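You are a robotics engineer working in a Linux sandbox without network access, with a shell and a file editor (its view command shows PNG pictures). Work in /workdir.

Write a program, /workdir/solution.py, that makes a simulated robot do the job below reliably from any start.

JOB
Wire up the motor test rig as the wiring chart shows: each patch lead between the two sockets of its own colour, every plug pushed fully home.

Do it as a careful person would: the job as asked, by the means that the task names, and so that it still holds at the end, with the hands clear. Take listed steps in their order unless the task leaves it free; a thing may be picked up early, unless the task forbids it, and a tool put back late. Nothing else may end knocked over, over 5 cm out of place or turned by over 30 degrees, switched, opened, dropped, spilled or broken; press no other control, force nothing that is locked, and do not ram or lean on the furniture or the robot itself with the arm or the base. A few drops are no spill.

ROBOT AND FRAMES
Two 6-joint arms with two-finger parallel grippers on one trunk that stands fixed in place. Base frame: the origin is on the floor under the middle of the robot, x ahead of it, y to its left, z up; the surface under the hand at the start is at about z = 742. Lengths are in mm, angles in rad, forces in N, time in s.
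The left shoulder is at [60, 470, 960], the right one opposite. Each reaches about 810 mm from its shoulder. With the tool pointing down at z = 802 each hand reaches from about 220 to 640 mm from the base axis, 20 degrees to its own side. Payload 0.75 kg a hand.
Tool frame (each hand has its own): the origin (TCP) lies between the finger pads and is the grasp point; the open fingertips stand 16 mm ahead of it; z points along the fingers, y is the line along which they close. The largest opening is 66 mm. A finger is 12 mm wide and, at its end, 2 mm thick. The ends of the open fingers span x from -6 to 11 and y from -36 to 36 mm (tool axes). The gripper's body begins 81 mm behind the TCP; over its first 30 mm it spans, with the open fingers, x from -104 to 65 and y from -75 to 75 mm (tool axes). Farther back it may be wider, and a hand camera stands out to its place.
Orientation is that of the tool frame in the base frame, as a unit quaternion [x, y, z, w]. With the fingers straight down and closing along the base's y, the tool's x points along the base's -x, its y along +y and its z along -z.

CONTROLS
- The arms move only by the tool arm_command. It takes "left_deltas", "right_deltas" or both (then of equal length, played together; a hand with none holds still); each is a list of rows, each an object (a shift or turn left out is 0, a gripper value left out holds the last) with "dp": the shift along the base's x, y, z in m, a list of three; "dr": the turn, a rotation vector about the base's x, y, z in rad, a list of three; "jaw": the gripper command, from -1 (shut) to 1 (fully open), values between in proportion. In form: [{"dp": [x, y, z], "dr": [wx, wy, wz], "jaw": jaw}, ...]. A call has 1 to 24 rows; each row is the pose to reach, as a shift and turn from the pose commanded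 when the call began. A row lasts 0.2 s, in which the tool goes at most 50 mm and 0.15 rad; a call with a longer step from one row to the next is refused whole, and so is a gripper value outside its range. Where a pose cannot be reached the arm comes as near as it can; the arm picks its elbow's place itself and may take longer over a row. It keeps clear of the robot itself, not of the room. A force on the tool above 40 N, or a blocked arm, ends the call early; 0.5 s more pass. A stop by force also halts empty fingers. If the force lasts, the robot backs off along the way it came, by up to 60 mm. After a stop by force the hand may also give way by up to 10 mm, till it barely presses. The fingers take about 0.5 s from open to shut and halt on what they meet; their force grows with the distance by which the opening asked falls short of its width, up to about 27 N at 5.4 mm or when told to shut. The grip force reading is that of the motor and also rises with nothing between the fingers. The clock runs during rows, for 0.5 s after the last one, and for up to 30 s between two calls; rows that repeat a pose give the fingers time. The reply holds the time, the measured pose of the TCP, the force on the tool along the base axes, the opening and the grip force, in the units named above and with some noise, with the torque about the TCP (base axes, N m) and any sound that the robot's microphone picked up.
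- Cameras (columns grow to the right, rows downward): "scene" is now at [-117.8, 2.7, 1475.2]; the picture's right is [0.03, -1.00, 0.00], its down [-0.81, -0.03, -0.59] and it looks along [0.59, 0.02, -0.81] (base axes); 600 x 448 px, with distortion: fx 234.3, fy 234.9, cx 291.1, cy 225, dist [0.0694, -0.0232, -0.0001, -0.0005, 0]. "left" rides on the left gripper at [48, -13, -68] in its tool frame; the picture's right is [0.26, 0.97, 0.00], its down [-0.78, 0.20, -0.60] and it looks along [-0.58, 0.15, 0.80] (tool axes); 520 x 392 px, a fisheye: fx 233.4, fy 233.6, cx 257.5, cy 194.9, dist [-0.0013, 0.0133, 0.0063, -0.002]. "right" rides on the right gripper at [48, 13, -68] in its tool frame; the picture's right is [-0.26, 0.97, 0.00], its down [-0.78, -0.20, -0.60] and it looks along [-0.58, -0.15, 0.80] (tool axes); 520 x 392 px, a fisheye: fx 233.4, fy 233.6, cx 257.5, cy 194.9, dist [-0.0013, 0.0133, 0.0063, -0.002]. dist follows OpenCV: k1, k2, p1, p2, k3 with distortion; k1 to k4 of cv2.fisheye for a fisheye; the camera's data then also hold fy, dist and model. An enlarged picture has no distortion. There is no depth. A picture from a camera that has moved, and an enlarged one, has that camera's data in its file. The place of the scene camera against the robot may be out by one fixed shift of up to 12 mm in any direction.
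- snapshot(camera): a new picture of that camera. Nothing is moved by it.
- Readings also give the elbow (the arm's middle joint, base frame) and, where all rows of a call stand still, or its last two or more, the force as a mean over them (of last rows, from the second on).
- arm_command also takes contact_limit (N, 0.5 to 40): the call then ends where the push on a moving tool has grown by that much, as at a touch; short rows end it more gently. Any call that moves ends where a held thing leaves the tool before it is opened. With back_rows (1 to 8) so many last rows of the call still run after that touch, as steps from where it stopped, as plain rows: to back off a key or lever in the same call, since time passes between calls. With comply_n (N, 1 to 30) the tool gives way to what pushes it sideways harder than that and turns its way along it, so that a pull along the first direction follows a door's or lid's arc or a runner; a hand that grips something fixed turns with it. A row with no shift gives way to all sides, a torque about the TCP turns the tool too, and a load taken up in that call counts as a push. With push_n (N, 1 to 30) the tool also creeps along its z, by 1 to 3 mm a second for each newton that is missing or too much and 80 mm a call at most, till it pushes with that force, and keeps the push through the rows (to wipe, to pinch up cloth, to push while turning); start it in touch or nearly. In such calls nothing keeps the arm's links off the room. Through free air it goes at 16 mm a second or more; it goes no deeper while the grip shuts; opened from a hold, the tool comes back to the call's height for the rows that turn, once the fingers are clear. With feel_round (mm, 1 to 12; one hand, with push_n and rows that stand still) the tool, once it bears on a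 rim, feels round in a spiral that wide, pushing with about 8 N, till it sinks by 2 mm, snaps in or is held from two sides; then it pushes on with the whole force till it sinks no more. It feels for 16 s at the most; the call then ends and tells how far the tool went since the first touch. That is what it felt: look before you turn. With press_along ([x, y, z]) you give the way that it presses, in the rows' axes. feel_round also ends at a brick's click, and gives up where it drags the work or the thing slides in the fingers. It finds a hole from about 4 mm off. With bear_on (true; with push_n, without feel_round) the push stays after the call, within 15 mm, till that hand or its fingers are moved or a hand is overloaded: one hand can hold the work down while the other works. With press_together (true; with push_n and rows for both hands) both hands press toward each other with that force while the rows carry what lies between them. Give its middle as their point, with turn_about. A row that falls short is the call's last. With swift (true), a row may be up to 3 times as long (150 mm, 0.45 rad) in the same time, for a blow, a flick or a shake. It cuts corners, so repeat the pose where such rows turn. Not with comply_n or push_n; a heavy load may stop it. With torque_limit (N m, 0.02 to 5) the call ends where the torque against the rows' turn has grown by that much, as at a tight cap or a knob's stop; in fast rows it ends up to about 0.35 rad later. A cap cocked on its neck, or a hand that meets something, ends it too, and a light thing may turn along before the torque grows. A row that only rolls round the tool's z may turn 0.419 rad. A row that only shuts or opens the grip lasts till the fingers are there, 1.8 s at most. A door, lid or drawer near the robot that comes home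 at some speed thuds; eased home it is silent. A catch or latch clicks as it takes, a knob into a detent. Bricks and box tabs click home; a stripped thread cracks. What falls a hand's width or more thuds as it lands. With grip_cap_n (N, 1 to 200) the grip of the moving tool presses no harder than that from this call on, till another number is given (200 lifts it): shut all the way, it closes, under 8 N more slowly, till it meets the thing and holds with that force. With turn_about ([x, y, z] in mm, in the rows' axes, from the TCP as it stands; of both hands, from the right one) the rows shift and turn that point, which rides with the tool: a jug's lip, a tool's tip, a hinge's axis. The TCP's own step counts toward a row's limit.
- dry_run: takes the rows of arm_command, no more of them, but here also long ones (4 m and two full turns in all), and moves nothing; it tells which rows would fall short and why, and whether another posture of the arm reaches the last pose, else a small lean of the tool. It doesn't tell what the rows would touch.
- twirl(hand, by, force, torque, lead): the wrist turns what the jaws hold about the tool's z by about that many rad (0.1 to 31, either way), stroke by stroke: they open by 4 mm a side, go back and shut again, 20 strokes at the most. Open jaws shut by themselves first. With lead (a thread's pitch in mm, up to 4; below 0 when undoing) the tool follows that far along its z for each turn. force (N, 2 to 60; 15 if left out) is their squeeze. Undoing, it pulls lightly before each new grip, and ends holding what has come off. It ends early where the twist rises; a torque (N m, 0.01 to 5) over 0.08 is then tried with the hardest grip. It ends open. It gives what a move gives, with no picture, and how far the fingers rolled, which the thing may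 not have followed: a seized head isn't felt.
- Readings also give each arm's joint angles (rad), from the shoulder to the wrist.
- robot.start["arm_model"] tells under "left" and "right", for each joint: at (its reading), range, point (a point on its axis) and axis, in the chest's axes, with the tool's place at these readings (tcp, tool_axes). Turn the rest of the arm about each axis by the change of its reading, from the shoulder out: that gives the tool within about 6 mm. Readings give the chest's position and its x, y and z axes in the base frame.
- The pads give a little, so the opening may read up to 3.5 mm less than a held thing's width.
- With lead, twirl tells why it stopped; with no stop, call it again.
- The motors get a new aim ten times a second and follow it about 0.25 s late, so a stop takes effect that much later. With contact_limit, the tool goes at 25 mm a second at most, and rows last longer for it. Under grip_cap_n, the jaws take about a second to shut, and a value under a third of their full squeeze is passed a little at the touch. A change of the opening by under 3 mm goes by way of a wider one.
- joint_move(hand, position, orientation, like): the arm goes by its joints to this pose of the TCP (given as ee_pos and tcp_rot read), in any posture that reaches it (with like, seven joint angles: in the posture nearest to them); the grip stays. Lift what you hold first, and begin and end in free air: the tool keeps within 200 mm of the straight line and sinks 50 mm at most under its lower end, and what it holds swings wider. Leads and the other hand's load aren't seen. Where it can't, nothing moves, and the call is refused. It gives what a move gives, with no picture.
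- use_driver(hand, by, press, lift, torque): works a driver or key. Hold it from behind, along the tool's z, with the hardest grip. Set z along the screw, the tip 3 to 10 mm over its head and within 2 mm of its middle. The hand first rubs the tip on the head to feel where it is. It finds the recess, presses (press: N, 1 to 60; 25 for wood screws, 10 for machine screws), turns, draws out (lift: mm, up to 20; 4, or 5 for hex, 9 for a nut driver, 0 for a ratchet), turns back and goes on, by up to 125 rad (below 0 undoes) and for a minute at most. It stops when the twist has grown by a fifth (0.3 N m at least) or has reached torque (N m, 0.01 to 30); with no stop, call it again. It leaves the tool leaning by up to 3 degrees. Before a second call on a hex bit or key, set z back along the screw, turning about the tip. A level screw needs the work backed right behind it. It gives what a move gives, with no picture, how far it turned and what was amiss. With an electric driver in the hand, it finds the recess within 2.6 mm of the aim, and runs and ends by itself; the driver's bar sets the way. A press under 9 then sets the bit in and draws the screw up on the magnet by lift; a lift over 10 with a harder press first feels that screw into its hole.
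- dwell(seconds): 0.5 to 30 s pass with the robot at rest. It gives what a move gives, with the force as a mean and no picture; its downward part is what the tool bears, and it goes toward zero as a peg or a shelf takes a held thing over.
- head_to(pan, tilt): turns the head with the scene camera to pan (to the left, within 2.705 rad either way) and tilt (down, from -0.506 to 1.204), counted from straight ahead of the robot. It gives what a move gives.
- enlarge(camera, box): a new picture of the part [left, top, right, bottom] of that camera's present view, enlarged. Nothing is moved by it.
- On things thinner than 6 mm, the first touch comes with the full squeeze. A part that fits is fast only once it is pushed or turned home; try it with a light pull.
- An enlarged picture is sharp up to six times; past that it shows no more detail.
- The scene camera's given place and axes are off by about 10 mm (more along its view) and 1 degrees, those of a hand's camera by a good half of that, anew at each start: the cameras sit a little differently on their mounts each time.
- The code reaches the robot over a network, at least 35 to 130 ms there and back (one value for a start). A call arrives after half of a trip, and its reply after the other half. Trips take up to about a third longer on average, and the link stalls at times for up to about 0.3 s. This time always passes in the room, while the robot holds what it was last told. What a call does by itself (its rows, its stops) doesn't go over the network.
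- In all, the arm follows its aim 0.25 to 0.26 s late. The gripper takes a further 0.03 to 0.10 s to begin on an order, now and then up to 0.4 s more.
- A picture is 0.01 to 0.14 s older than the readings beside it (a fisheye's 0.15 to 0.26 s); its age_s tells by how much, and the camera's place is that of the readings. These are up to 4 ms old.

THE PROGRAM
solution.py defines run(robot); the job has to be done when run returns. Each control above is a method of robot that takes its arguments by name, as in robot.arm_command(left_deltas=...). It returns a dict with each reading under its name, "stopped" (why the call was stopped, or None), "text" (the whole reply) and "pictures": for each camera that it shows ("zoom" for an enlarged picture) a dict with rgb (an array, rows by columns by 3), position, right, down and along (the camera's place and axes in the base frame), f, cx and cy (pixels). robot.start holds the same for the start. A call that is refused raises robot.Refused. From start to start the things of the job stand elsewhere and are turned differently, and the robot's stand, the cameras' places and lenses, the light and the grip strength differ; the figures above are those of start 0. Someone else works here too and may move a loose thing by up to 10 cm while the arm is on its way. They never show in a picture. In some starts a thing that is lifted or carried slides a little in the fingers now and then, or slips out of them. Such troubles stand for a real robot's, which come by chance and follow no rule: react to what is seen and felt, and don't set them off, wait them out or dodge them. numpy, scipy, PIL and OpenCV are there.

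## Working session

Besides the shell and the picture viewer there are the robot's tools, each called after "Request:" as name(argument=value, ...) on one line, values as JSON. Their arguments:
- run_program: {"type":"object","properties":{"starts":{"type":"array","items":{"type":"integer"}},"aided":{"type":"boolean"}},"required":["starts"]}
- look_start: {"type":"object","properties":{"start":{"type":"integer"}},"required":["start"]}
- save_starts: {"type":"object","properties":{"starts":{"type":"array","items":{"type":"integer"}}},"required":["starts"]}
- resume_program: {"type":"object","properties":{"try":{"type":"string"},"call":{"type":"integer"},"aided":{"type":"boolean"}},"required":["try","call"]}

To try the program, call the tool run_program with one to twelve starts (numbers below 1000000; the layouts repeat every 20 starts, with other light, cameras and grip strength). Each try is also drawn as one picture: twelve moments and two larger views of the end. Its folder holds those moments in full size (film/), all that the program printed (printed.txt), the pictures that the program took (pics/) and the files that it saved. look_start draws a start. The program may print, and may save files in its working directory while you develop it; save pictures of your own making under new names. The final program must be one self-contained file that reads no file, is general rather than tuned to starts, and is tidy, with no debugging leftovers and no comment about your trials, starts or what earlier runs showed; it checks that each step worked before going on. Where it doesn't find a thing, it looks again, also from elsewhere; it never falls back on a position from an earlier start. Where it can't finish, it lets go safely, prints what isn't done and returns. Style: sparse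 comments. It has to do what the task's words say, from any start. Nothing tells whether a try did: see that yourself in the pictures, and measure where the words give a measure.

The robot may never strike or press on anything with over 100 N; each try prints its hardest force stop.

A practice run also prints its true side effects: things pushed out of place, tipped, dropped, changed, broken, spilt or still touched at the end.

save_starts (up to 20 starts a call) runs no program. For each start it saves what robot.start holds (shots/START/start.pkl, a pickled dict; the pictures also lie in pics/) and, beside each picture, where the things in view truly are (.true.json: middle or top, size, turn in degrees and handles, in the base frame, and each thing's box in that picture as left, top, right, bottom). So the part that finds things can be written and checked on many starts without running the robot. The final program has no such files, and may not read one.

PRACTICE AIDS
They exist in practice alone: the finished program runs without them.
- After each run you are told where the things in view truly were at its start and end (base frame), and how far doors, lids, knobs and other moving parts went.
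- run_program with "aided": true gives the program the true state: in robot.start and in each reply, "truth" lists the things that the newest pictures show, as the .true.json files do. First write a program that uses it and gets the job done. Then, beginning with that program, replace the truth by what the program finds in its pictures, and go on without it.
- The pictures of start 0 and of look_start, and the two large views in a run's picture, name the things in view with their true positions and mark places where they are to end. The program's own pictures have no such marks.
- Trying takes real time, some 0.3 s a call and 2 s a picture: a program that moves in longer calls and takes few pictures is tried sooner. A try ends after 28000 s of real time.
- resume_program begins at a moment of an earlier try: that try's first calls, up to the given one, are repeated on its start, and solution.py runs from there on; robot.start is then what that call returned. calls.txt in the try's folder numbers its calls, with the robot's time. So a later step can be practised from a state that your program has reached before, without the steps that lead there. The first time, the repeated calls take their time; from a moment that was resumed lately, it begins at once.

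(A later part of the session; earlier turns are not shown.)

Request:
run_program(starts=[51,52,53,54,55,56,57,58,59,68,84,66])

```text
start 51: the program ran to its end; ended at 1032 s after 638 calls; force stops 0; side effects: none; picture: runs/022_start51/film.png
truly, at the start (base frame, mm): red patch lead middle [301.0, 225.0, 744.0]; red plug middle [415.0, 211.0, 748.0], turned -108.0 degrees; red plug middle [402.0, 171.0, 748.0], turned -108.0 degrees; black patch lead middle [284.0, 435.0, 744.0]; black plug middle [397.0, 420.0, 748.0], turned -108.0 degrees; black plug middle [384.0, 380.0, 748.0], turned -108.0 degrees; yellow patch lead middle [319.0, 25.0, 744.0]; yellow plug middle [430.0, 53.0, 748.0], turned -87.0 degrees; yellow plug middle [433.0, 11.0, 748.0], turned -87.0 degrees; green patch lead middle [325.0, 315.0, 744.0]; green plug middle [439.0, 306.0, 748.0], turned -105.0 degrees; green plug middle [429.0, 265.0, 748.0], turned -105.0 degrees; white patch lead middle [331.0, 107.0, 744.0]; white plug middle [443.0, 128.0, 748.0], turned -90.0 degrees; white plug middle [443.0, 86.0, 748.0], turned -90.0 degrees; blue patch lead middle [312.0, -144.0, 744.0]
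truly, at the end (base frame, mm): red patch lead middle [410.0, 221.0, 765.0]; red plug middle [508.0, 320.0, 784.0], turned -90.0 degrees; red plug middle [508.0, 120.0, 784.0], turned -91.0 degrees; black patch lead middle [429.0, 190.0, 767.0]; black plug middle [508.0, 90.0, 784.0], turned -91.0 degrees; black plug middle [508.0, 290.0, 784.0], turned -90.0 degrees; yellow patch lead middle [403.0, 134.0, 765.0]; yellow plug middle [508.0, 205.0, 784.0], turned -90.0 degrees; yellow plug middle [508.0, 60.0, 784.0], turned -91.0 degrees; green patch lead middle [428.0, 132.0, 768.0]; green plug middle [508.0, 30.0, 784.0], turned -91.0 degrees; green plug middle [508.0, 235.0, 784.0], turned -90.0 degrees; white patch lead middle [406.0, 88.0, 764.0]; white plug middle [508.0, 175.0, 784.0], turned -90.0 degrees; white plug middle [508.0, 0.0, 784.0], turned -91.0 degrees; blue patch lead middle [404.0, -118.0, 763.0]
All nine leads are plugged in.

start 52: the program ran to its end; ended at 915 s after 564 calls; force stops 0; side effects: none; picture: runs/022_start52/film.png
truly, at the start (base frame, mm): red patch lead middle [363.0, 201.0, 744.0]; red plug middle [475.0, 223.0, 748.0], turned -90.0 degrees; red plug middle [475.0, 181.0, 748.0], turned -90.0 degrees; black patch lead middle [407.0, 462.0, 744.0]; black plug middle [521.0, 449.0, 748.0], turned -107.0 degrees; black plug middle [509.0, 409.0, 748.0], turned -107.0 degrees; yellow patch lead middle [341.0, 1.0, 744.0]; yellow plug middle [449.0, 38.0, 748.0], turned -81.0 degrees; yellow plug middle [455.0, -3.0, 748.0], turned -81.0 degrees; green patch lead middle [362.0, 347.0, 744.0]; green plug middle [476.0, 354.0, 748.0], turned -97.0 degrees; green plug middle [471.0, 312.0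, 748.0], turned -97.0 degrees; white patch lead middle [303.0, 66.0, 744.0]; white plug middle [404.0, 120.0, 748.0], turned -73.0 degrees; white plug middle [417.0, 80.0, 748.0], turned -73.0 degrees; blue patch lead middle [279.0, -130.0, 746.0]
truly, at the end (base frame, mm): red patch lead middle [411.0, 221.0, 763.0]; red plug middle [508.0, 320.0, 784.0], turned -90.0 degrees; red plug middle [508.0, 120.0, 784.0], turned -90.0 degrees; black patch lead middle [427.0, 190.0, 766.0]; black plug middle [508.0, 91.0, 784.0], turned -91.0 degrees; black plug middle [508.0, 290.0, 784.0], turned -90.0 degrees; yellow patch lead middle [406.0, 117.0, 765.0]; yellow plug middle [508.0, 205.0, 784.0], turned -90.0 degrees; yellow plug middle [508.0, 60.0, 784.0], turned -90.0 degrees; green patch lead middle [418.0, 135.0, 773.0]; green plug middle [508.0, 31.0, 784.0], turned -91.0 degrees; green plug middle [508.0, 235.0, 784.0], turned -90.0 degrees; white patch lead middle [406.0, 98.0, 768.0]; white plug middle [508.0, 175.0, 784.0], turned -90.0 degrees; white plug middle [508.0, 1.0, 784.0], turned -91.0 degrees; blue patch lead middle [404.0, -124.0, 764.0]
All nine leads are plugged in.

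start 53: the program ran to its end; ended at 818 s after 512 calls; force stops 0; side effects: none; picture: runs/022_start53/film.png
truly, at the start (base frame, mm): red patch lead middle [274.0, 81.0, 744.0]; red plug middle [385.0, 108.0, 748.0], turned -87.0 degrees; red plug middle [387.0, 67.0, 748.0], turned -87.0 degrees; black patch lead middle [322.0, 296.0, 744.0]; black plug middle [435.0, 283.0, 748.0], turned -107.0 degrees; black plug middle [423.0, 243.0, 748.0], turned -107.0 degrees; yellow patch lead middle [300.0, -66.0, 744.0]; yellow plug middle [412.0, -43.0, 748.0], turned -89.0 degrees; yellow plug middle [412.0, -85.0, 748.0], turned -89.0 degrees; green patch lead middle [360.0, 191.0, 744.0]; green plug middle [474.0, 197.0, 748.0], turned -98.0 degrees; green plug middle [468.0, 155.0, 748.0], turned -98.0 degrees; white patch lead middle [352.0, 36.0, 744.0]; white plug middle [463.0, 62.0, 748.0], turned -87.0 degrees; white plug middle [465.0, 20.0, 748.0], turned -87.0 degrees; blue patch lead middle [349.0, -257.0, 744.0]
truly, at the end (base frame, mm): red patch lead middle [411.0, 121.0, 764.0]; red plug middle [508.0, 220.0, 784.0], turned -90.0 degrees; red plug middle [508.0, 20.0, 784.0], turned -91.0 degrees; black patch lead middle [427.0, 90.0, 768.0]; black plug middle [508.0, -10.0, 784.0], turned -91.0 degrees; black plug middle [508.0, 190.0, 784.0], turned -90.0 degrees; yellow patch lead middle [416.0, 35.0, 770.0]; yellow plug middle [508.0, -40.0, 784.0], turned -90.0 degrees; yellow plug middle [508.0, 105.0, 784.0], turned -90.0 degrees; green patch lead middle [428.0, 33.0, 767.0]; green plug middle [508.0, -70.0, 784.0], turned -91.0 degrees; green plug middle [508.0, 135.0, 784.0], turned -90.0 degrees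; white patch lead middle [407.0, -13.0, 763.0]; white plug middle [508.0, 75.0, 784.0], turned -90.0 degrees; white plug middle [508.0, -100.0, 784.0], turned -90.0 degrees; blue patch lead middle [403.0, -218.0, 763.0]
All nine leads are plugged in.

start 54: the program ran to its end; ended at 926 s after 546 calls; force stops 0; side effects: none; picture: runs/022_start54/film.png
truly, at the start (base frame, mm): red patch lead middle [299.0, 111.0, 744.0]; red plug middle [413.0, 112.0, 748.0], turned -101.0 degrees; red plug middle [405.0, 70.0, 748.0], turned -101.0 degrees; black patch lead middle [366.0, 302.0, 744.0]; black plug middle [473.0, 342.0, 748.0], turned -80.0 degrees; black plug middle [480.0, 300.0, 748.0], turned -80.0 degrees; yellow patch lead middle [317.0, -130.0, 744.0]; yellow plug middle [410.0, -64.0, 748.0], turned -65.0 degrees; yellow plug middle [428.0, -103.0, 748.0], turned -65.0 degrees; green patch lead middle [319.0, 218.0, 744.0]; green plug middle [434.0, 222.0, 748.0], turned -99.0 degrees; green plug middle [427.0, 181.0, 748.0], turned -99.0 degrees; white patch lead middle [279.0, -2.0, 744.0]; white plug middle [390.0, 28.0, 748.0], turned -85.0 degrees; white plug middle [393.0, -14.0, 748.0], turned -85.0 degrees; blue patch lead middle [354.0, -264.0, 744.0]
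truly, at the end (base frame, mm): red patch lead middle [411.0, 120.0, 763.0]; red plug middle [508.0, 220.0, 784.0], turned -90.0 degrees; red plug middle [508.0, 20.0, 784.0], turned -90.0 degrees; black patch lead middle [427.0, 90.0, 767.0]; black plug middle [508.0, -10.0, 784.0], turned -91.0 degrees; black plug middle [508.0, 190.0, 784.0], turned -90.0 degrees; yellow patch lead middle [413.0, 32.0, 773.0]; yellow plug middle [508.0, -40.0, 784.0], turned -90.0 degrees; yellow plug middle [508.0, 105.0, 784.0], turned -90.0 degrees; green patch lead middle [425.0, 35.0, 770.0]; green plug middle [508.0, -70.0, 784.0], turned -91.0 degrees; green plug middle [508.0, 135.0, 784.0], turned -90.0 degrees; white patch lead middle [407.0, -13.0, 764.0]; white plug middle [508.0, 75.0, 784.0], turned -90.0 degrees; white plug middle [508.0, -100.0, 784.0], turned -90.0 degrees; blue patch lead middle [403.0, -218.0, 764.0]
All nine leads are plugged in.

start 55: the program ran to its end; ended at 887 s after 548 calls; force stops 0; side effects: none; picture: runs/022_start55/film.png
truly, at the start (base frame, mm): red patch lead middle [294.0, 128.0, 745.0]; red plug middle [412.0, 110.0, 748.0], turned -113.0 degrees; red plug middle [381.0, 51.0, 748.0], turned -116.0 degrees; black patch lead middle [282.0, 291.0, 745.0]; black plug middle [397.0, 312.0, 748.0], turned -86.0 degrees; black plug middle [391.0, 289.0, 748.0], turned -80.0 degrees; yellow patch lead middle [307.0, -64.0, 744.0]; yellow plug middle [421.0, -56.0, 748.0], turned -97.0 degrees; yellow plug middle [416.0, -98.0, 748.0], turned -97.0 degrees; green patch lead middle [339.0, 239.0, 744.0]; green plug middle [452.0, 222.0, 748.0], turned -107.0 degrees; green plug middle [438.0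, 182.0, 748.0], turned -110.0 degrees; white patch lead middle [350.0, 71.0, 744.0]; white plug middle [460.0, 72.0, 748.0], turned -109.0 degrees; white plug middle [459.0, 25.0, 748.0], turned -102.0 degrees; blue patch lead middle [278.0, -226.0, 744.0]
truly, at the end (base frame, mm): red patch lead middle [410.0, 122.0, 765.0]; red plug middle [508.0, 220.0, 784.0], turned -90.0 degrees; red plug middle [508.0, 20.0, 784.0], turned -91.0 degrees; black patch lead middle [429.0, 90.0, 768.0]; black plug middle [508.0, -10.0, 784.0], turned -91.0 degrees; black plug middle [508.0, 190.0, 784.0], turned -90.0 degrees; yellow patch lead middle [403.0, 33.0, 766.0]; yellow plug middle [508.0, 105.0, 784.0], turned -90.0 degrees; yellow plug middle [508.0, -40.0, 784.0], turned -89.0 degrees; green patch lead middle [427.0, 33.0, 767.0]; green plug middle [508.0, -70.0, 784.0], turned -91.0 degrees; green plug middle [508.0, 135.0, 784.0], turned -90.0 degrees; white patch lead middle [406.0, -10.0, 763.0]; white plug middle [508.0, 75.0, 784.0], turned -90.0 degrees; white plug middle [508.0, -100.0, 784.0], turned -91.0 degrees; blue patch lead middle [402.0, -221.0, 767.0]
All nine leads are plugged in.

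start 56: the program ran to its end; ended at 853 s after 521 calls; force stops 1, the hardest at 40 N; side effects: none; picture: runs/022_start56/film.png
truly, at the start (base frame, mm): red patch lead middle [320.0, 186.0, 744.0]; red plug middle [429.0, 223.0, 748.0], turned -81.0 degrees; red plug middle [434.0, 182.0, 748.0], turned -85.0 degrees; black patch lead middle [377.0, 483.0, 744.0]; black plug middle [484.0, 442.0, 748.0], turned -121.0 degrees; black plug middle [462.0, 406.0, 748.0], turned -121.0 degrees; yellow patch lead middle [284.0, -2.0, 744.0]; yellow plug middle [395.0, 24.0, 748.0], turned -87.0 degrees; yellow plug middle [397.0, -18.0, 748.0], turned -87.0 degrees; green patch lead middle [354.0, 257.0, 744.0]; green plug middle [448.0, 321.0, 748.0], turned -66.0 degrees; green plug middle [465.0, 282.0, 748.0], turned -66.0 degrees; white patch lead middle [305.0, 122.0, 744.0]; white plug middle [414.0, 123.0, 748.0], turned -100.0 degrees; white plug middle [417.0, 84.0, 748.0], turned -105.0 degrees; blue patch lead middle [266.0, -147.0, 744.0]
truly, at the end (base frame, mm): red patch lead middle [410.0, 220.0, 764.0]; red plug middle [508.0, 320.0, 784.0], turned -90.0 degrees; red plug middle [508.0, 120.0, 784.0], turned -90.0 degrees; black patch lead middle [426.0, 190.0, 768.0]; black plug middle [508.0, 90.0, 784.0], turned -91.0 degrees; black plug middle [508.0, 290.0, 784.0], turned -90.0 degrees; yellow patch lead middle [402.0, 135.0, 766.0]; yellow plug middle [508.0, 205.0, 784.0], turned -90.0 degrees; yellow plug middle [508.0, 60.0, 784.0], turned -91.0 degrees; green patch lead middle [428.0, 133.0, 768.0]; green plug middle [508.0, 30.0, 784.0], turned -91.0 degrees; green plug middle [508.0, 235.0, 784.0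], turned -90.0 degrees; white patch lead middle [407.0, 88.0, 764.0]; white plug middle [508.0, 175.0, 784.0], turned -90.0 degrees; white plug middle [508.0, 0.0, 784.0], turned -90.0 degrees; blue patch lead middle [403.0, -118.0, 764.0]
All nine leads are plugged in.

start 57: the program ran to its end; ended at 783 s after 483 calls; force stops 0; side effects: none; picture: runs/022_start57/film.png
truly, at the start (base frame, mm): red patch lead middle [264.0, 68.0, 744.0]; red plug middle [372.0, 105.0, 748.0], turned -81.0 degrees; red plug middle [379.0, 64.0, 748.0], turned -81.0 degrees; black patch lead middle [340.0, 354.0, 744.0]; black plug middle [446.0, 312.0, 748.0], turned -122.0 degrees; black plug middle [424.0, 276.0, 748.0], turned -122.0 degrees; yellow patch lead middle [287.0, -93.0, 744.0]; yellow plug middle [400.0, -73.0, 748.0], turned -91.0 degrees; yellow plug middle [399.0, -115.0, 748.0], turned -91.0 degrees; green patch lead middle [282.0, 189.0, 744.0]; green plug middle [395.0, 204.0, 748.0], turned -93.0 degrees; green plug middle [393.0, 162.0, 748.0], turned -93.0 degrees; white patch lead middle [278.0, -11.0, 744.0]; white plug middle [391.0, 5.0, 748.0], turned -93.0 degrees; white plug middle [389.0, -37.0, 748.0], turned -93.0 degrees; blue patch lead middle [341.0, -232.0, 744.0]
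truly, at the end (base frame, mm): red patch lead middle [410.0, 120.0, 764.0]; red plug middle [508.0, 220.0, 784.0], turned -90.0 degrees; red plug middle [508.0, 20.0, 784.0], turned -90.0 degrees; black patch lead middle [427.0, 90.0, 768.0]; black plug middle [508.0, -10.0, 784.0], turned -90.0 degrees; black plug middle [508.0, 190.0, 784.0], turned -90.0 degrees; yellow patch lead middle [416.0, 34.0, 771.0]; yellow plug middle [508.0, -40.0, 784.0], turned -90.0 degrees; yellow plug middle [508.0, 105.0, 784.0], turned -90.0 degrees; green patch lead middle [430.0, 32.0, 767.0]; green plug middle [508.0, -70.0, 784.0], turned -91.0 degrees; green plug middle [508.0, 135.0, 784.0], turned -90.0 degrees; white patch lead middle [407.0, -13.0, 763.0]; white plug middle [508.0, 75.0, 784.0], turned -90.0 degrees; white plug middle [508.0, -100.0, 784.0], turned -90.0 degrees; blue patch lead middle [405.0, -228.0, 764.0]
All nine leads are plugged in.

start 58: the program crashed; ended at 1025 s after 586 calls; force stops 0; side effects: tr orange lead b is still touched; picture: runs/022_start58/film.png
truly, at the start (base frame, mm): red patch lead middle [332.0, 164.0, 744.0]; red plug middle [446.0, 165.0, 748.0], turned -100.0 degrees; red plug middle [439.0, 124.0, 748.0], turned -100.0 degrees; black patch lead middle [254.0, 262.0, 744.0]; black plug middle [352.0, 321.0, 748.0], turned -69.0 degrees; black plug middle [367.0, 282.0, 748.0], turned -69.0 degrees; yellow patch lead middle [320.0, -17.0, 744.0]; yellow plug middle [434.0, -16.0, 748.0], turned -100.0 degrees; yellow plug middle [426.0, -58.0, 748.0], turned -100.0 degrees; green patch lead middle [356.0, 254.0, 748.0]; green plug middle [470.0, 255.0, 748.0], turned -102.0 degrees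; green plug middle [461.0, 214.0, 748.0], turned -102.0 degrees; white patch lead middle [344.0, 41.0, 744.0]; white plug middle [456.0, 60.0, 748.0], turned -91.0 degrees; white plug middle [456.0, 18.0, 748.0], turned -91.0 degrees; blue patch lead middle [320.0, -217.0, 744.0]
truly, at the end (base frame, mm): red patch lead middle [411.0, 170.0, 763.0]; red plug middle [508.0, 270.0, 784.0], turned -90.0 degrees; red plug middle [508.0, 70.0, 784.0], turned -90.0 degrees; black patch lead middle [427.0, 141.0, 767.0]; black plug middle [508.0, 41.0, 784.0], turned -91.0 degrees; black plug middle [508.0, 240.0, 784.0], turned -90.0 degrees; yellow patch lead middle [403.0, 77.0, 765.0]; yellow plug middle [508.0, 155.0, 784.0], turned -90.0 degrees; yellow plug middle [508.0, 10.0, 784.0], turned -90.0 degrees; green patch lead middle [412.0, 85.0, 778.0]; green plug middle [508.0, -19.0, 784.0], turned -91.0 degrees; green plug middle [508.0, 185.0, 784.0], turned -90.0 degrees; white patch lead middle [218.0, -11.0, 743.0]; white plug middle [304.0, 51.0, 748.0], turned -65.0 degrees; white plug middle [330.0, 31.0, 748.0], turned -63.0 degrees; blue patch lead middle [227.0, -149.0, 743.0]
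Traceback (most recent call last):
  File "solution.py", line 1512, in run
    undone = job.work()
  File "solution.py", line 1499, in work
    if not self.step():
           ~~~~~~~~~^^
  File "solution.py", line 1486, in step
    if self.fetch(way):
       ~~~~~~~~~~^^^^^
  File "solution.py", line 1326, in fetch
    self.put_down(arm, way.k, way.tilt)
    ~~~~~~~~~~~~~^^^^^^^^^^^^^^^^^^^^^^
  File "solution.py", line 1311, in put_down
    self.carry(arm, shifted(grasp_pose(spot, tilt), 15 * Z))
    ~~~~~~~~~~^^^^^^^^^^^^^^^^^^^^^^^^^^^^^^^^^^^^^^^^^^^^^^
  File "solution.py", line 1213, in carry
    return arm.move(raised(arm.pose, CARRY_Z), raised(goal, CARRY_Z), goal, rest=2) and holds_plug(arm)
           ~~~~~~~~^^^^^^^^^^^^^^^^^^^^^^^^^^^^^^^^^^^^^^^^^^^^^^^^^^^^^^^^^^^^^^^^
  File "solution.py", line 747, in move
    reply = self.robot.arm_command(**{self.hand + '_deltas': rows})
Refused: row 1 steps farther than a row can; nothing moved

During handling of the above exception, another exception occurred:

Traceback (most recent call last):
  File "solution.py", line 1515, in run
    job.park()
    ~~~~~~~~^^
  File "solution.py", line 1044, in park
    arm.move(*[raised(arm.pose, 860)] * int(arm.pose[2, 3] < 850), rest, gap=OPEN, rest=0)
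    ~~~~~~~~^^^^^^^^^^^^^^^^^^^^^^^^^^^^^^^^^^^^^^^^^^^^^^^^^^^^^^^^^^^^^^^^^^^^^^^^^^^^^^
  File "solution.py", line 747, in move
    reply = self.robot.arm_command(**{self.hand + '_deltas': rows})
Refused: row 1 steps farther than a row can; nothing moved

start 59: the program ran to its end; ended at 1005 s after 610 calls; force stops 0; side effects: none; picture: runs/022_start59/film.png
truly, at the start (base frame, mm): red patch lead middle [315.0, 173.0, 744.0]; red plug middle [430.0, 173.0, 748.0], turned -101.0 degrees; red plug middle [422.0, 131.0, 748.0], turned -101.0 degrees; black patch lead middle [441.0, 352.0, 744.0]; black plug middle [554.0, 373.0, 748.0], turned -90.0 degrees; black plug middle [553.0, 331.0, 748.0], turned -90.0 degrees; yellow patch lead middle [292.0, -21.0, 744.0]; yellow plug middle [403.0, 5.0, 748.0], turned -88.0 degrees; yellow plug middle [405.0, -37.0, 748.0], turned -88.0 degrees; green patch lead middle [347.0, 244.0, 744.0]; green plug middle [449.0, 296.0, 748.0], turned -74.0 degrees; green plug middle [461.0, 256.0, 748.0], turned -74.0 degrees; white patch lead middle [323.0, 71.0, 744.0]; white plug middle [437.0, 80.0, 748.0], turned -96.0 degrees; white plug middle [433.0, 38.0, 748.0], turned -96.0 degrees; blue patch lead middle [324.0, -233.0, 745.0]
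truly, at the end (base frame, mm): red patch lead middle [411.0, 169.0, 763.0]; red plug middle [508.0, 270.0, 784.0], turned -90.0 degrees; red plug middle [508.0, 70.0, 784.0], turned -90.0 degrees; black patch lead middle [436.0, 132.0, 771.0]; black plug middle [508.0, 240.0, 784.0], turned -90.0 degrees; black plug middle [508.0, 40.0, 784.0], turned -91.0 degrees; yellow patch lead middle [402.0, 83.0, 770.0]; yellow plug middle [508.0, 155.0, 784.0], turned -90.0 degrees; yellow plug middle [508.0, 10.0, 784.0], turned -91.0 degrees; green patch lead middle [426.0, 83.0, 773.0]; green plug middle [508.0, -20.0, 784.0], turned -91.0 degrees; green plug middle [508.0, 185.0, 784.0], turned -90.0 degrees; white patch lead middle [407.0, 37.0, 763.0]; white plug middle [508.0, 125.0, 784.0], turned -90.0 degrees; white plug middle [508.0, -50.0, 784.0], turned -91.0 degrees; blue patch lead middle [412.0, -191.0, 762.0]
All nine leads are plugged in.

start 68: the program ran to its end; ended at 1164 s after 721 calls; force stops 0; side effects: none; picture: runs/022_start68/film.png
truly, at the start (base frame, mm): red patch lead middle [259.0, 1.0, 745.0]; red plug middle [355.0, 57.0, 748.0], turned -73.0 degrees; red plug middle [372.0, 26.0, 751.0], turned -67.0 degrees; black patch lead middle [434.0, 214.0, 744.0]; black plug middle [512.0, 296.0, 748.0], turned -52.0 degrees; black plug middle [539.0, 263.0, 748.0], turned -52.0 degrees; yellow patch lead middle [334.0, -136.0, 745.0]; yellow plug middle [445.0, -101.0, 748.0], turned -85.0 degrees; yellow plug middle [446.0, -142.0, 748.0], turned -82.0 degrees; green patch lead middle [323.0, 122.0, 744.0]; green plug middle [431.0, 158.0, 748.0], turned -82.0 degrees; green plug middle [437.0, 117.0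, 748.0], turned -82.0 degrees; white patch lead middle [339.0, 25.0, 745.0]; white plug middle [451.0, 5.0, 748.0], turned -107.0 degrees; white plug middle [439.0, -27.0, 748.0], turned -112.0 degrees; blue patch lead middle [316.0, -286.0, 744.0]
truly, at the end (base frame, mm): red patch lead middle [435.0, 51.0, 773.0]; red plug middle [508.0, -30.0, 784.0], turned -90.0 degrees; red plug middle [508.0, 170.0, 784.0], turned -89.0 degrees; black patch lead middle [413.0, 32.0, 763.0]; black plug middle [508.0, 140.0, 784.0], turned -90.0 degrees; black plug middle [508.0, -60.0, 784.0], turned -90.0 degrees; yellow patch lead middle [430.0, -49.0, 779.0]; yellow plug middle [508.0, -90.0, 784.0], turned -90.0 degrees; yellow plug middle [508.0, 55.0, 784.0], turned -89.0 degrees; green patch lead middle [474.0, -40.0, 768.0]; green plug middle [508.0, -120.0, 784.0], turned -90.0 degrees; green plug middle [508.0, 85.0, 784.0], turned -90.0 degrees; white patch lead middle [428.0, -27.0, 766.0]; white plug middle [508.0, 25.0, 784.0], turned -90.0 degrees; white plug middle [508.0, -150.0, 784.0], turned -90.0 degrees; blue patch lead middle [404.0, -269.0, 762.0]
All nine leads are plugged in.

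start 84: the program ran to its end; ended at 992 s after 605 calls; force stops 0; side effects: none; picture: runs/022_start84/film.png
truly, at the start (base frame, mm): red patch lead middle [285.0, 149.0, 745.0]; red plug middle [397.0, 168.0, 748.0], turned -92.0 degrees; red plug middle [397.0, 125.0, 748.0], turned -91.0 degrees; black patch lead middle [331.0, 383.0, 744.0]; black plug middle [445.0, 383.0, 748.0], turned -101.0 degrees; black plug middle [437.0, 341.0, 748.0], turned -101.0 degrees; yellow patch lead middle [307.0, -30.0, 744.0]; yellow plug middle [417.0, 3.0, 748.0], turned -84.0 degrees; yellow plug middle [421.0, -39.0, 748.0], turned -84.0 degrees; green patch lead middle [319.0, 213.0, 744.0]; green plug middle [429.0, 246.0, 748.0], turned -84.0 degrees; green plug middle [433.0, 204.0, 748.0], turned -84.0 degrees; white patch lead middle [358.0, 120.0, 744.0]; white plug middle [470.0, 145.0, 748.0], turned -88.0 degrees; white plug middle [471.0, 103.0, 748.0], turned -88.0 degrees; blue patch lead middle [276.0, -242.0, 744.0]
truly, at the end (base frame, mm): red patch lead middle [410.0, 171.0, 765.0]; red plug middle [508.0, 270.0, 784.0], turned -90.0 degrees; red plug middle [508.0, 70.0, 784.0], turned -91.0 degrees; black patch lead middle [427.0, 140.0, 767.0]; black plug middle [508.0, 40.0, 784.0], turned -91.0 degrees; black plug middle [508.0, 240.0, 784.0], turned -90.0 degrees; yellow patch lead middle [410.0, 81.0, 773.0]; yellow plug middle [508.0, 10.0, 784.0], turned -91.0 degrees; yellow plug middle [508.0, 155.0, 784.0], turned -90.0 degrees; green patch lead middle [430.0, 82.0, 767.0]; green plug middle [508.0, -20.0, 784.0], turned -91.0 degrees; green plug middle [508.0, 185.0, 784.0], turned -90.0 degrees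; white patch lead middle [406.0, 37.0, 763.0]; white plug middle [508.0, 125.0, 784.0], turned -90.0 degrees; white plug middle [508.0, -50.0, 784.0], turned -91.0 degrees; blue patch lead middle [403.0, -168.0, 764.0]
All nine leads are plugged in.

start 66: the program ran to its end; ended at 1014 s after 620 calls; force stops 0; side effects: none; picture: runs/022_start66/film.png
truly, at the start (base frame, mm): red patch lead middle [279.0, 121.0, 744.0]; red plug middle [392.0, 104.0, 748.0], turned -110.0 degrees; red plug middle [378.0, 64.0, 748.0], turned -110.0 degrees; black patch lead middle [441.0, 283.0, 744.0]; black plug middle [546.0, 329.0, 748.0], turned -77.0 degrees; black plug middle [555.0, 288.0, 748.0], turned -77.0 degrees; yellow patch lead middle [338.0, -139.0, 745.0]; yellow plug middle [426.0, -67.0, 748.0], turned -65.0 degrees; yellow plug middle [448.0, -103.0, 748.0], turned -61.0 degrees; green patch lead middle [350.0, 234.0, 744.0]; green plug middle [458.0, 195.0, 748.0], turned -121.0 degrees; green plug middle [436.0, 158.0, 748.0], turned -121.0 degrees; white patch lead middle [356.0, -16.0, 744.0]; white plug middle [465.0, 19.0, 748.0], turned -83.0 degrees; white plug middle [471.0, -23.0, 748.0], turned -83.0 degrees; blue patch lead middle [292.0, -203.0, 746.0]
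truly, at the end (base frame, mm): red patch lead middle [410.0, 121.0, 765.0]; red plug middle [508.0, 220.0, 784.0], turned -90.0 degrees; red plug middle [508.0, 20.0, 784.0], turned -91.0 degrees; black patch lead middle [435.0, 78.0, 770.0]; black plug middle [508.0, 190.0, 784.0], turned -90.0 degrees; black plug middle [508.0, -10.0, 784.0], turned -91.0 degrees; yellow patch lead middle [441.0, -10.0, 779.0]; yellow plug middle [508.0, -40.0, 784.0], turned -90.0 degrees; yellow plug middle [508.0, 105.0, 784.0], turned -89.0 degrees; green patch lead middle [429.0, 32.0, 767.0]; green plug middle [508.0, -70.0, 784.0], turned -91.0 degrees; green plug middle [508.0, 135.0, 784.0], turned -90.0 degrees; white patch lead middle [408.0, -15.0, 761.0]; white plug middle [508.0, 75.0, 784.0], turned -90.0 degrees; white plug middle [508.0, -100.0, 784.0], turned -90.0 degrees; blue patch lead middle [441.0, -165.0, 776.0]
All nine leads are plugged in.
```

```bash
cd /workdir && ls runs | tail -20 && tail -60 runs/022_start58/log.txt
```

```text
018_start45
018_start46
018_start47
018_start48
018_start49
018_start50
020_start48
021_start48
022_start51
022_start52
022_start53
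022_start54
022_start55
022_start56
022_start57
022_start58
022_start59
022_start66
022_start68
022_start84
 876.3 hover green share 0.91 h -0.4 shift [ 0.96  0.2  -0.43] [ 0.18  0.48 -0.17] q [ 0.96  0.25  2.37 -1.35  0.32  1.87]
 876.3   room [2.68 0.   5.   5.  ]
 878.1   settle [-1.72 -0.1   0.06]
 880.1 down miss [ 1.64  0.45 -0.37] tip z -0.3 [-2.9  1.6  2.8]
 882.1 shut 9.9 [4.63 0.3  0.87] [-2.24  2.63  2.38]
 883.3 drawn share 0.98 [ 1.33 -0.13 -0.9 ] [-0.    1.14  0.33] q [ 0.95  0.39  2.38 -1.93  0.34  2.46]
 883.3 overlaid 0.00
 887.7 held share 0.95 [ 0.44  0.06 -0.02] [ 0.   -0.11 -0.  ] q [ 1.    0.9   1.16 -0.57  0.67  1.45]
 887.7 socket [0.   1.02 0.17] [0.77 0.68]
 891.9 entry [-4.45  0.62  0.66]
 895.5   press 11 0 [11.02  0.02 -0.56] [ 0.22 -0.52 -0.4 ] [-11.6    2.7   -1.62] 
 897.1   press 16 0 [16.58  0.01 -0.22] [ 0.31 -0.69 -0.72] [-20.19   6.    -1.76] SNAP
 898.9   press 2 0 [16.67 -0.16 -0.41] [ 0.45  0.12 -0.1 ] [-14.3  13.7   4.6] SNAP
 907.0 stands 5:-0.2 0:-0.2 1:0.1 6:0.4 3:-0.2 7:-0.1 2:-0.2 8:0.3 proud []
 907.0 order ['white', 'purple', 'orange', 'blue', 'brown']
 907.0 == way white cost 0.6 [324.04  40.08] 27 to 9 -40.0 right 30
 914.2 hover white share 0.47 h 0.8 shift [ 0.52 -0.17  0.82] [-0.33  0.64 -0.17] q [ 1.27  0.67  1.56 -0.7   0.62  1.22]
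 919.4 stands 5:0.0 0:-0.2 1:0.1 6:0.2 3:0.0 7:-0.1 2:-0.1 8:-0.2 proud []
 919.4 order ['purple', 'orange', 'blue', 'brown', 'white']
 919.4 == way purple cost 0.5 [ 338.53 -231.12] -12 to 13 -175.0 right 30
 925.4 hover purple share 0.84 h 1.8 shift [-0.54 -0.74  1.78] [ 0.44  2.12 -0.35] q [ 1.07  0.29  2.29 -1.    0.63  2.03]
 925.4   room [59.56  0.    1.5   1.5 ]
 925.4 covered
 929.1 look purple 2 [1.77 1.69]
 929.1 stands 5:-0.1 0:-0.3 1:0.1 6:0.3 3:-0.2 7:-0.1 2:-0.2 8:-0.4 proud []
 929.1 order ['purple', 'orange', 'blue', 'brown', 'white']
 929.1 == tug purple 7 [ 257. -211.] [-28.  28.] right 30 plug [ 330. -243.] to [ 297. -225.]
 941.5   settle [ 1.14 -1.05 -1.23]
 944.7 down miss [ 0.96 -0.23  1.94] tip z 2.0 [ 2.2 -4.2 19.6]
 946.7 tug grip 1.0 tip z 1.7
 950.8 tugged 1.3 [-30.13  29.25   5.16] [ 4.3  2.9 -3.6]
 961.6 stands 5:0.0 0:-0.3 1:0.1 6:0.4 3:-0.1 7:-0.1 2:-0.1 8:-0.4 proud []
 961.6 order ['orange', 'blue', 'purple', 'brown', 'white']
 961.6 == way orange cost 3.1 [321.99 -77.59] -1 to 15 -260.0 right 15
 968.4 hover orange share 0.95 h 2.1 shift [-0.13 -0.62  2.14] [ 0.03  2.38 -0.46] q [ 1.11  0.53  1.73 -0.38  0.79  1.29]
 968.4   room [59.12  0.    1.5   1.5 ]
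 968.4 covered
 972.9 look orange 2 [1.8  1.66]
 972.9 stands 5:-0.1 0:-0.1 1:0.0 6:0.3 3:-0.2 7:0.0 2:-0.2 8:0.0 proud []
 972.9 order ['orange', 'blue', 'purple', 'brown', 'white']
 972.9 == tug orange 7 [242. -51.] [-15. -37.] right 30 plug [319. -63.] to [301. -65.]
 985.6   settle [-0.86  0.2   0.34]
 988.8 down miss [ 0.3  -1.48  1.72] tip z 1.7 [-3.4 -9.4 13.4]
 990.8 tug grip 1.7 tip z 1.8
 993.8 tugged 1.7 [-16.4  -39.04   6.52] [ 3.9  5.2 -3. ]
1005.1 stands 5:-0.2 0:-0.2 1:0.1 6:0.3 3:-0.1 7:-0.1 2:-0.2 8:0.0 proud []
1005.1 order ['orange', 'blue', 'purple', 'brown', 'white']
1005.1 == way orange cost 1.1 [312.18 -86.19] 5 to 12 -145.0 right 30
1012.1 hover orange share 0.79 h 1.4 shift [ 0.14 -1.03  1.4 ] [-0.05  0.68  0.08] q [ 1.26  0.47  1.95 -0.87  0.68  1.77]
1012.1   room [46.36  0.    1.5   1.5 ]
1013.8   settle [0.13 2.09 0.42]
1015.0   settle [-1.95  2.22  1.03]
1016.2   settle [-0.94 -1.49 -0.53]
1020.6 down miss [-1.23  0.7   1.57] tip z 1.6 [-7.9 -7.6 12.9]
1022.7 shut 9.9 [-0.44  2.72  1.95] [-1.22 -1.09  2.72]
1023.9 drawn share 0.95 [-0.47  0.03 -0.13] [-0.    0.55  0.04] q [ 1.27  0.56  1.96 -1.    0.61  1.93]
1023.9 overlaid 0.00
1024.8 HELD BACK [172.19 -45.27  22.17] False
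1024.8 lost 9.9
1024.8 put down (array([330.  , -87.17]), np.float64(0.0))
```

```bash
cd /workdir && cat dev/p2_arm.py && cat dev/p4_hand.py
```

```text
from p1_geo import *
#--


def finger(gap, side, length=30):
    """Corners of the last part of a finger in the tool frame; the first is the tip nearest to the camera."""
    edges = (6, -0.2, 0, 0.03), (6, 0.133, 0.8, 0.607), (-6, -0.133, 0, 0.03), (-6, -0.133, 0.8, 0.607)
    return np.array([[x + dx * s, side * (gap / 2 + y + dy * s), 16 - s] for s in (0, length) for x, dx, y, dy in edges])


def fingertips(gap):
    return np.array([finger(gap, side)[0] for side in (1, -1)])


def find_fingertip(view, tool, gap, side, reach):
    """The ray to a fingertip in the axes of an enlarged picture, or None."""
    corners = view.project(apply(tool, finger(gap, side)))
    n, m = int(view.f[0] * 0.07), int(view.f[0] * reach / 90)
    centre = np.round(corners[0])

    def window(k):
        return grid(centre, np.array([0, 1]), np.arange(-k, k + 1), np.array([1, 0]), np.arange(-k, k + 1))
    shape = sigmoid(-depth_in(window(n), corners) / 0.6).astype(np.float32)
    grey = view.at(window(n + m))[0].max(-1)
    p = peak(cv2.matchTemplate(np.minimum(grey, 0.8 * mat_colour(view.rgb)[1]), shape, cv2.TM_CCOEFF_NORMED))
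    if p is None or p[2] < 0.85:
        return None
    return unit(np.r_[(corners[0] + [p[1] - m, p[0] - m] - view.c) / view.f, 1])


def turns(axes, points, angles):
    """The transforms of turns about lines, for arrays of them."""
    R = Rot.from_rotvec((axes * angles[..., None]).reshape(-1, 3)).as_matrix().reshape(*angles.shape, 3, 3)
    T = np.zeros((*angles.shape, 4, 4))
    T[..., :3, :3], T[..., 3, 3] = R, 1
    T[..., :3, 3] = points - (R @ points[..., None])[..., 0]
    return T


class Geometry:
    """An arm's kinematics, and a model of how its true pose departs from its readings, learnt from its camera."""
    JOINTS = [0, 1, 3, 4, 5, 6]
    # Base shift, joint offsets, joint give under load, joint gains, camera shift and turn.
    SPREAD = np.r_[15, 15, 3, [0.035] * 6, [0.012] * 6, [0.004] * 6, [5] * 3, [0.009] * 3]

    def __init__(self, start, hand):
        model, chest = start['arm_model'][hand], np.array(start['chest position'])
        self.q0 = np.array(model['at'])[self.JOINTS]
        self.points = np.array(model['point'])[self.JOINTS] + chest
        self.axes = unit(np.array(model['axis'])[self.JOINTS])
        self.tool0 = frame(Rot.from_matrix(np.array(model['tool_axes']).T).as_matrix(), np.array(model['tcp']) + chest)
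        self.wrist = apply(inverse(self.tool0), self.points[4])
        _, axes, points = self.chain(np.zeros(6))
        upper, fore = points[2] - points[1], points[4] - points[2]
        self.signs, self.links = np.round(axes.sum(1)), np.linalg.norm([upper, fore], axis=1)
        self.crook = np.arctan2(upper[0], upper[2])
        self.mount = inverse(read_pose(start, hand)) @ View(start['pictures'][hand]).told
        self.x = np.zeros(len(self.SPREAD))
        self.postures, self.sights, self.tips = [], [], []

    def chain(self, q):
        T, axes, points = np.eye(4), [], []
        for a, p, step in zip(self.axes, self.points, turns(self.axes, self.points, q - self.q0)):
            axes.append(T[:3, :3] @ a)
            points.append(apply(T, p))
            T = T @ step
        return T @ self.tool0, np.array(axes), np.array(points)

    def angles(self, read):
        """The joint angles for a pose, with the elbow up and the wrist bent forward."""
        d = apply(read, self.wrist) - self.points[1]
        reach, lean, yaw = np.linalg.norm(d), np.arctan2(np.hypot(d[0], d[1]), d[2]), np.arctan2(d[1], d[0])
        up, down = np.arccos(np.clip((self.links ** 2 + reach ** 2 - self.links[::-1] ** 2) / (2 * self.links * reach), -1, 1))
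        M = (rot(Z * yaw) @ rot(Y * (lean + down))).T @ read[:3, :3]
        return self.signs * [yaw, lean - up - self.crook, up + down + self.crook,
                             np.arctan2(M[1, 2], M[0, 2]), np.arccos(np.clip(M[2, 2], -1, 1)), np.arctan2(M[2, 1], -M[2, 0])]

    def strain(self, goal, leeway=0.0):
        """The cost of a true pose near full stretch or a straight wrist; infinite where the arm mustn't go."""
        read = self.to_read(goal, 1)
        q, reach = np.abs(self.angles(read)), np.linalg.norm(apply(read, self.wrist) - self.points[1])
        x, _, z = apply(goal, self.wrist)
        if max((abs(reach - 394) - 194) / 150, abs(q[4] - 1.15) - 0.9, q[3] - 2.3, q[5] - 2.8) > leeway or (x < 198 and z < 960):
            return np.inf
        return max(reach - 545, 0) / 30 + max(0.45 - q[4], 0) * 5

    def posture(self, q):
        T, axes, points = self.chain(q)
        load = np.array([(points[4] + T[:3, 3]) / 2] * 3 + [T[:3, 3]] * 3)
        return axes, points, np.cross(axes, load - points)[:, 2] / 300, q - self.q0

    @staticmethod
    def departure(x, axes, points, lever, q):
        steps = turns(axes, points, x[3:9] + x[9:15] * lever + x[15:21] * q)
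        T = frame(p=x[:3])
        for i in range(6):
            T = T @ steps[..., i, :, :]
        return T

    def true(self, read, q):
        return self.departure(self.x, *self.posture(q)) @ read

    def to_read(self, goal, rounds=3):
        read = goal
        for _ in range(rounds):
            read = inverse(self.departure(self.x, *self.posture(self.angles(read)))) @ goal
        return read

    def place(self, view, q):
        """Corrects a hand picture's pose, and notes the true pose of the tool in it."""
        view.q, view.read = q, view.told @ inverse(self.mount)
        view.tool = self.true(view.read, q)
        view.T = view.tool @ nudge(self.mount, self.x[21:])
        return view

    def saw(self, view, found, known):
        """Notes that things at the `known` places show where the view would put `found`."""
        if len(known):
            self.postures.append((*self.posture(view.q), view.read))
        for a, b in zip(found, known):
            ray = view.local(a)
            self.sights.append((len(self.postures) - 1, unit(ray), b, (0.15 + np.linalg.norm(ray) / 1000) / np.linalg.norm(ray)))

    def learn(self):
        tip_rays, tip_places = np.reshape(self.tips, (-1, 2, 3)).transpose(1, 0, 2)
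        if self.sights:
            *posture, read = map(np.array, zip(*self.postures))
            index, rays, places, noise = map(np.array, zip(*self.sights))

        def cost(y):
            x = y * self.SPREAD
            mount = nudge(self.mount, x[21:])
            e = (unit(apply(inverse(mount), tip_places)) - tip_rays) / 0.001
            if self.sights:
                T = (self.departure(x, *posture) @ read @ mount)[index]
                seen = unit(((places - T[:, :3, 3])[:, None] @ T[:, :3, :3])[:, 0])
                e = np.r_[(seen - rays) / noise[:, None], e]
            size = (e * e).sum(1, keepdims=True) / 4 + 1e-9
            return np.r_[(e * np.sqrt(2 * (np.sqrt(1 + size) - 1) / size)).ravel(), y]
        fit = least_squares(cost, self.x / self.SPREAD, xtol=1e-4, ftol=1e-4, max_nfev=30)
        self.x = fit.x * self.SPREAD
        self.fit = fit  #dbg


def read_pose(reply, hand):
    return frame(Rot.from_quat(reply[hand + '_tcp_rot']).as_matrix(), reply[hand + '_ee_pos'])
from p3_plug import *
#--


def attitude(yaw, tilt):
    """Fingers down and leaning forward by `tilt` degrees."""
    return rot(Z * yaw) @ rot(-Y * np.radians(tilt)) @ np.diag([-1.0, 1, -1])


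def enlarge(robot, camera, lens, pose, points, margin=0):
    lens.T = pose
    uv, size = lens.project(np.asarray(points, float)), np.array(lens.rgb.shape[1::-1])
    low, high = np.clip(uv.min(0) - margin, 0, size - 40), np.clip(uv.max(0) + margin, 40, size)
    box = [int(v) for v in (*low, *np.maximum(high, low + 40))]
    return View(robot.enlarge(camera=camera, box=box)['pictures']['zoom'])


class Arm(Geometry):
    """Moves a hand to true poses, making up for the sag and the friction of its joints."""
    STIFFNESS = np.array([74, 230, 230, 40, 72, 14]) * 1000.0

    def __init__(self, robot, hand):
        super().__init__(robot.start, hand)
        self.robot, self.hand, self.side = robot, hand, 1 if hand == 'left' else -1
        self.lens = View(robot.start['pictures'][hand])
        self.snapped = False
        self.update(robot.start)
        self.start_afresh()

    def update(self, reply):
        self.read = read_pose(reply, self.hand)
        self.q = np.array(reply[self.hand + '_joint angles'])[self.JOINTS]
        self.gap = reply[self.hand + '_finger_gap']
        self.snapped |= 'snap' in str(reply.get('heard'))
        if reply.get('stopped'):
            log('STOP', reply['stopped'])  #dbg
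            self.start_afresh()
        self.force = np.array(reply.get(self.hand + '_mean force') or reply[self.hand + '_wrist_force'])  #dbg
        DBG['t'] = reply['clock']  #dbg

    def start_afresh(self):
        self.slack, self.load = np.zeros(6), np.zeros(6)
        self.aim = self.command(self.read)

    @property
    def pose(self):
        return self.true(self.read, self.q)

    def play(self, q):
        """Half the width of the band in which friction holds each joint."""
        _, axes, points = self.chain(q)
        return np.array([5, 2.5 - 0.023 * np.cross(axes[1], points[4] - points[1])[2], 6.3, 1.2, 1.4, 4]) / 1000

    def command(self, read, load=np.zeros(6)):
        """The command that holds the tool at this reading while it exerts a force and a torque."""
        q = self.angles(read)
        T, axes, points = self.chain(q)
        elbow, wrist, tool = (np.cross(axes, c - points)[:, 2] / 1e6 for c in (points[2], points[4], T[:3, 3]))
        sag = np.array([0, 75 * elbow[1] - 46 * wrist[1] + 46 * tool[1], 46 * wrist[2] + 2 * tool[2], 55 * tool[3], 62 * tool[4], 0])
        give = np.c_[np.cross(axes, T[:3, 3] - points), axes] @ load / self.STIFFNESS
        return nudge(read, difference(self.chain(q + sag + self.slack * self.play(q) + give)[0], T))

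    def line(self, a, b, speed, least):
        """Rows along a straight line. Where the wrist swings far, the hand turns as its joints would by themselves."""
        d, qa, qb = difference(b, a), self.angles(a), self.angles(b)

        def at(share):
            T = nudge(a, d * share)
            return frame(self.chain(qa + share * (qb - qa))[0][:3, :3], T[:3, 3]) if np.abs(qb - qa)[3:].max() > 0.7 else T
        turn = max(np.linalg.norm(difference(at(s + 0.125), at(s))[3:]) for s in np.arange(0, 1, 0.125)) * 8
        size = max(np.linalg.norm(d[:3]) / 34, turn / 0.1, least) / speed
        steps = np.r_[0.5, np.ones(int(size)), 0.5, 0.2] if size > 1 else np.ones(2)
        return [at(share) for share in np.cumsum(steps) / steps.sum()]

    def move(self, *goals, gap=None, speed=1.0, rest=1, touch=False, load=np.zeros(6)):
        """Goes through the goals, taking up a load on the way. Returns whether nothing stopped it or held it back."""
        path, aims = [self.read], []
        for goal in goals:
            path += self.line(path[-1], self.to_read(goal), speed, np.abs(load - self.load)[:3].max() / 6)
        q = np.array([self.angles(T) for T in path])
        for T, step, now in zip(path[1:], np.diff(q, axis=0), np.linspace(self.load, load, len(path))[1:]):
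            self.slack = np.clip(self.slack + np.clip(step / 6e-4, -1, 1), -1, 1)
            aims.append(self.command(T, now))
        self.load = load
        aims += aims[-1:] * rest
        for first in range(0, len(aims), 24):
            rows = [dict(dp=list(d[:3] / 1000), dr=list(d[3:])) for d in (difference(a, self.aim) for a in aims[first:first + 24])]
            if gap is not None:
                rows[0]['jaw'] = gap / 33 - 1
            reply = self.robot.arm_command(**{self.hand + '_deltas': rows})
            self.aim = aims[first + len(rows) - 1]
            self.update(reply)
            note('move', hand=self.hand, goal=path[-1], read=self.read, q=self.q, slack=self.slack, rows=rows, reply=reply)  #dbg
            if reply['stopped']:
                return False
        there = np.linalg.norm(difference(path[-1], self.read)[:3]) < 9
        if not there: log('HELD BACK', difference(path[-1], self.read)[:3], touch)  #dbg
        if not touch and (there or self.gap > 14):
            if np.linalg.norm(difference(path[-1], path[0])[:3]) < 45:
                self.slack = np.clip(self.slack + (q[-1] - self.angles(self.read)) / self.play(q[-1]), -1, 1)
            self.aim = self.command(self.read)
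        return there

    def settle(self, goal, tolerance):
        """Corrects until the fingertips are within a tolerance of the goal's, for each of the tool's axes."""
        for _ in range(3):
            miss = apply(inverse(goal) @ self.pose, 14 * Z) - 14 * Z
            log('  settle', miss)  #dbg
            if (np.abs(miss) < tolerance).all():
                break
            self.move(goal)

    def unwind(self):
        """Turns the wrist back if it has flipped over."""
        q = self.angles(self.read)
        if np.abs(q - self.q).max() > 1:
            log('UNWIND', self.q)  #dbg
            self.update(self.robot.joint_move(hand=self.hand, position=list(self.read[:3, 3]), like=list(np.insert(q, 2, 0)),
                                              orientation=list(Rot.from_matrix(self.read[:3, :3]).as_quat())))
            self.start_afresh()

    def grip(self, gap):
        self.update(self.robot.arm_command(**{self.hand + '_deltas': [dict(jaw=gap / 33 - 1)]}))

    def snapshot(self):
        return self.place(View(self.robot.snapshot(camera=self.hand)['pictures'][self.hand]), self.q)

    def zoom(self, points, margin=0):
        eye = self.pose @ nudge(self.mount, self.x[21:])
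        return self.place(enlarge(self.robot, self.hand, self.lens, eye, points, margin), self.q)

    def fingers(self, view, length=30):
        """Each finger's corners, and whether it is the one on the far side from the camera."""
        return [(apply(view.tool, finger(self.gap, side, length)), side == self.side) for side in (1, -1)]

    def see_tips(self, view, reach):
        rays = [find_fingertip(view, view.tool, self.gap, side, reach) for side in (1, -1)]
        if any(ray is None for ray in rays):
            return False
        self.tips = list(zip(rays, fingertips(self.gap)))
        self.learn()
        return True
```

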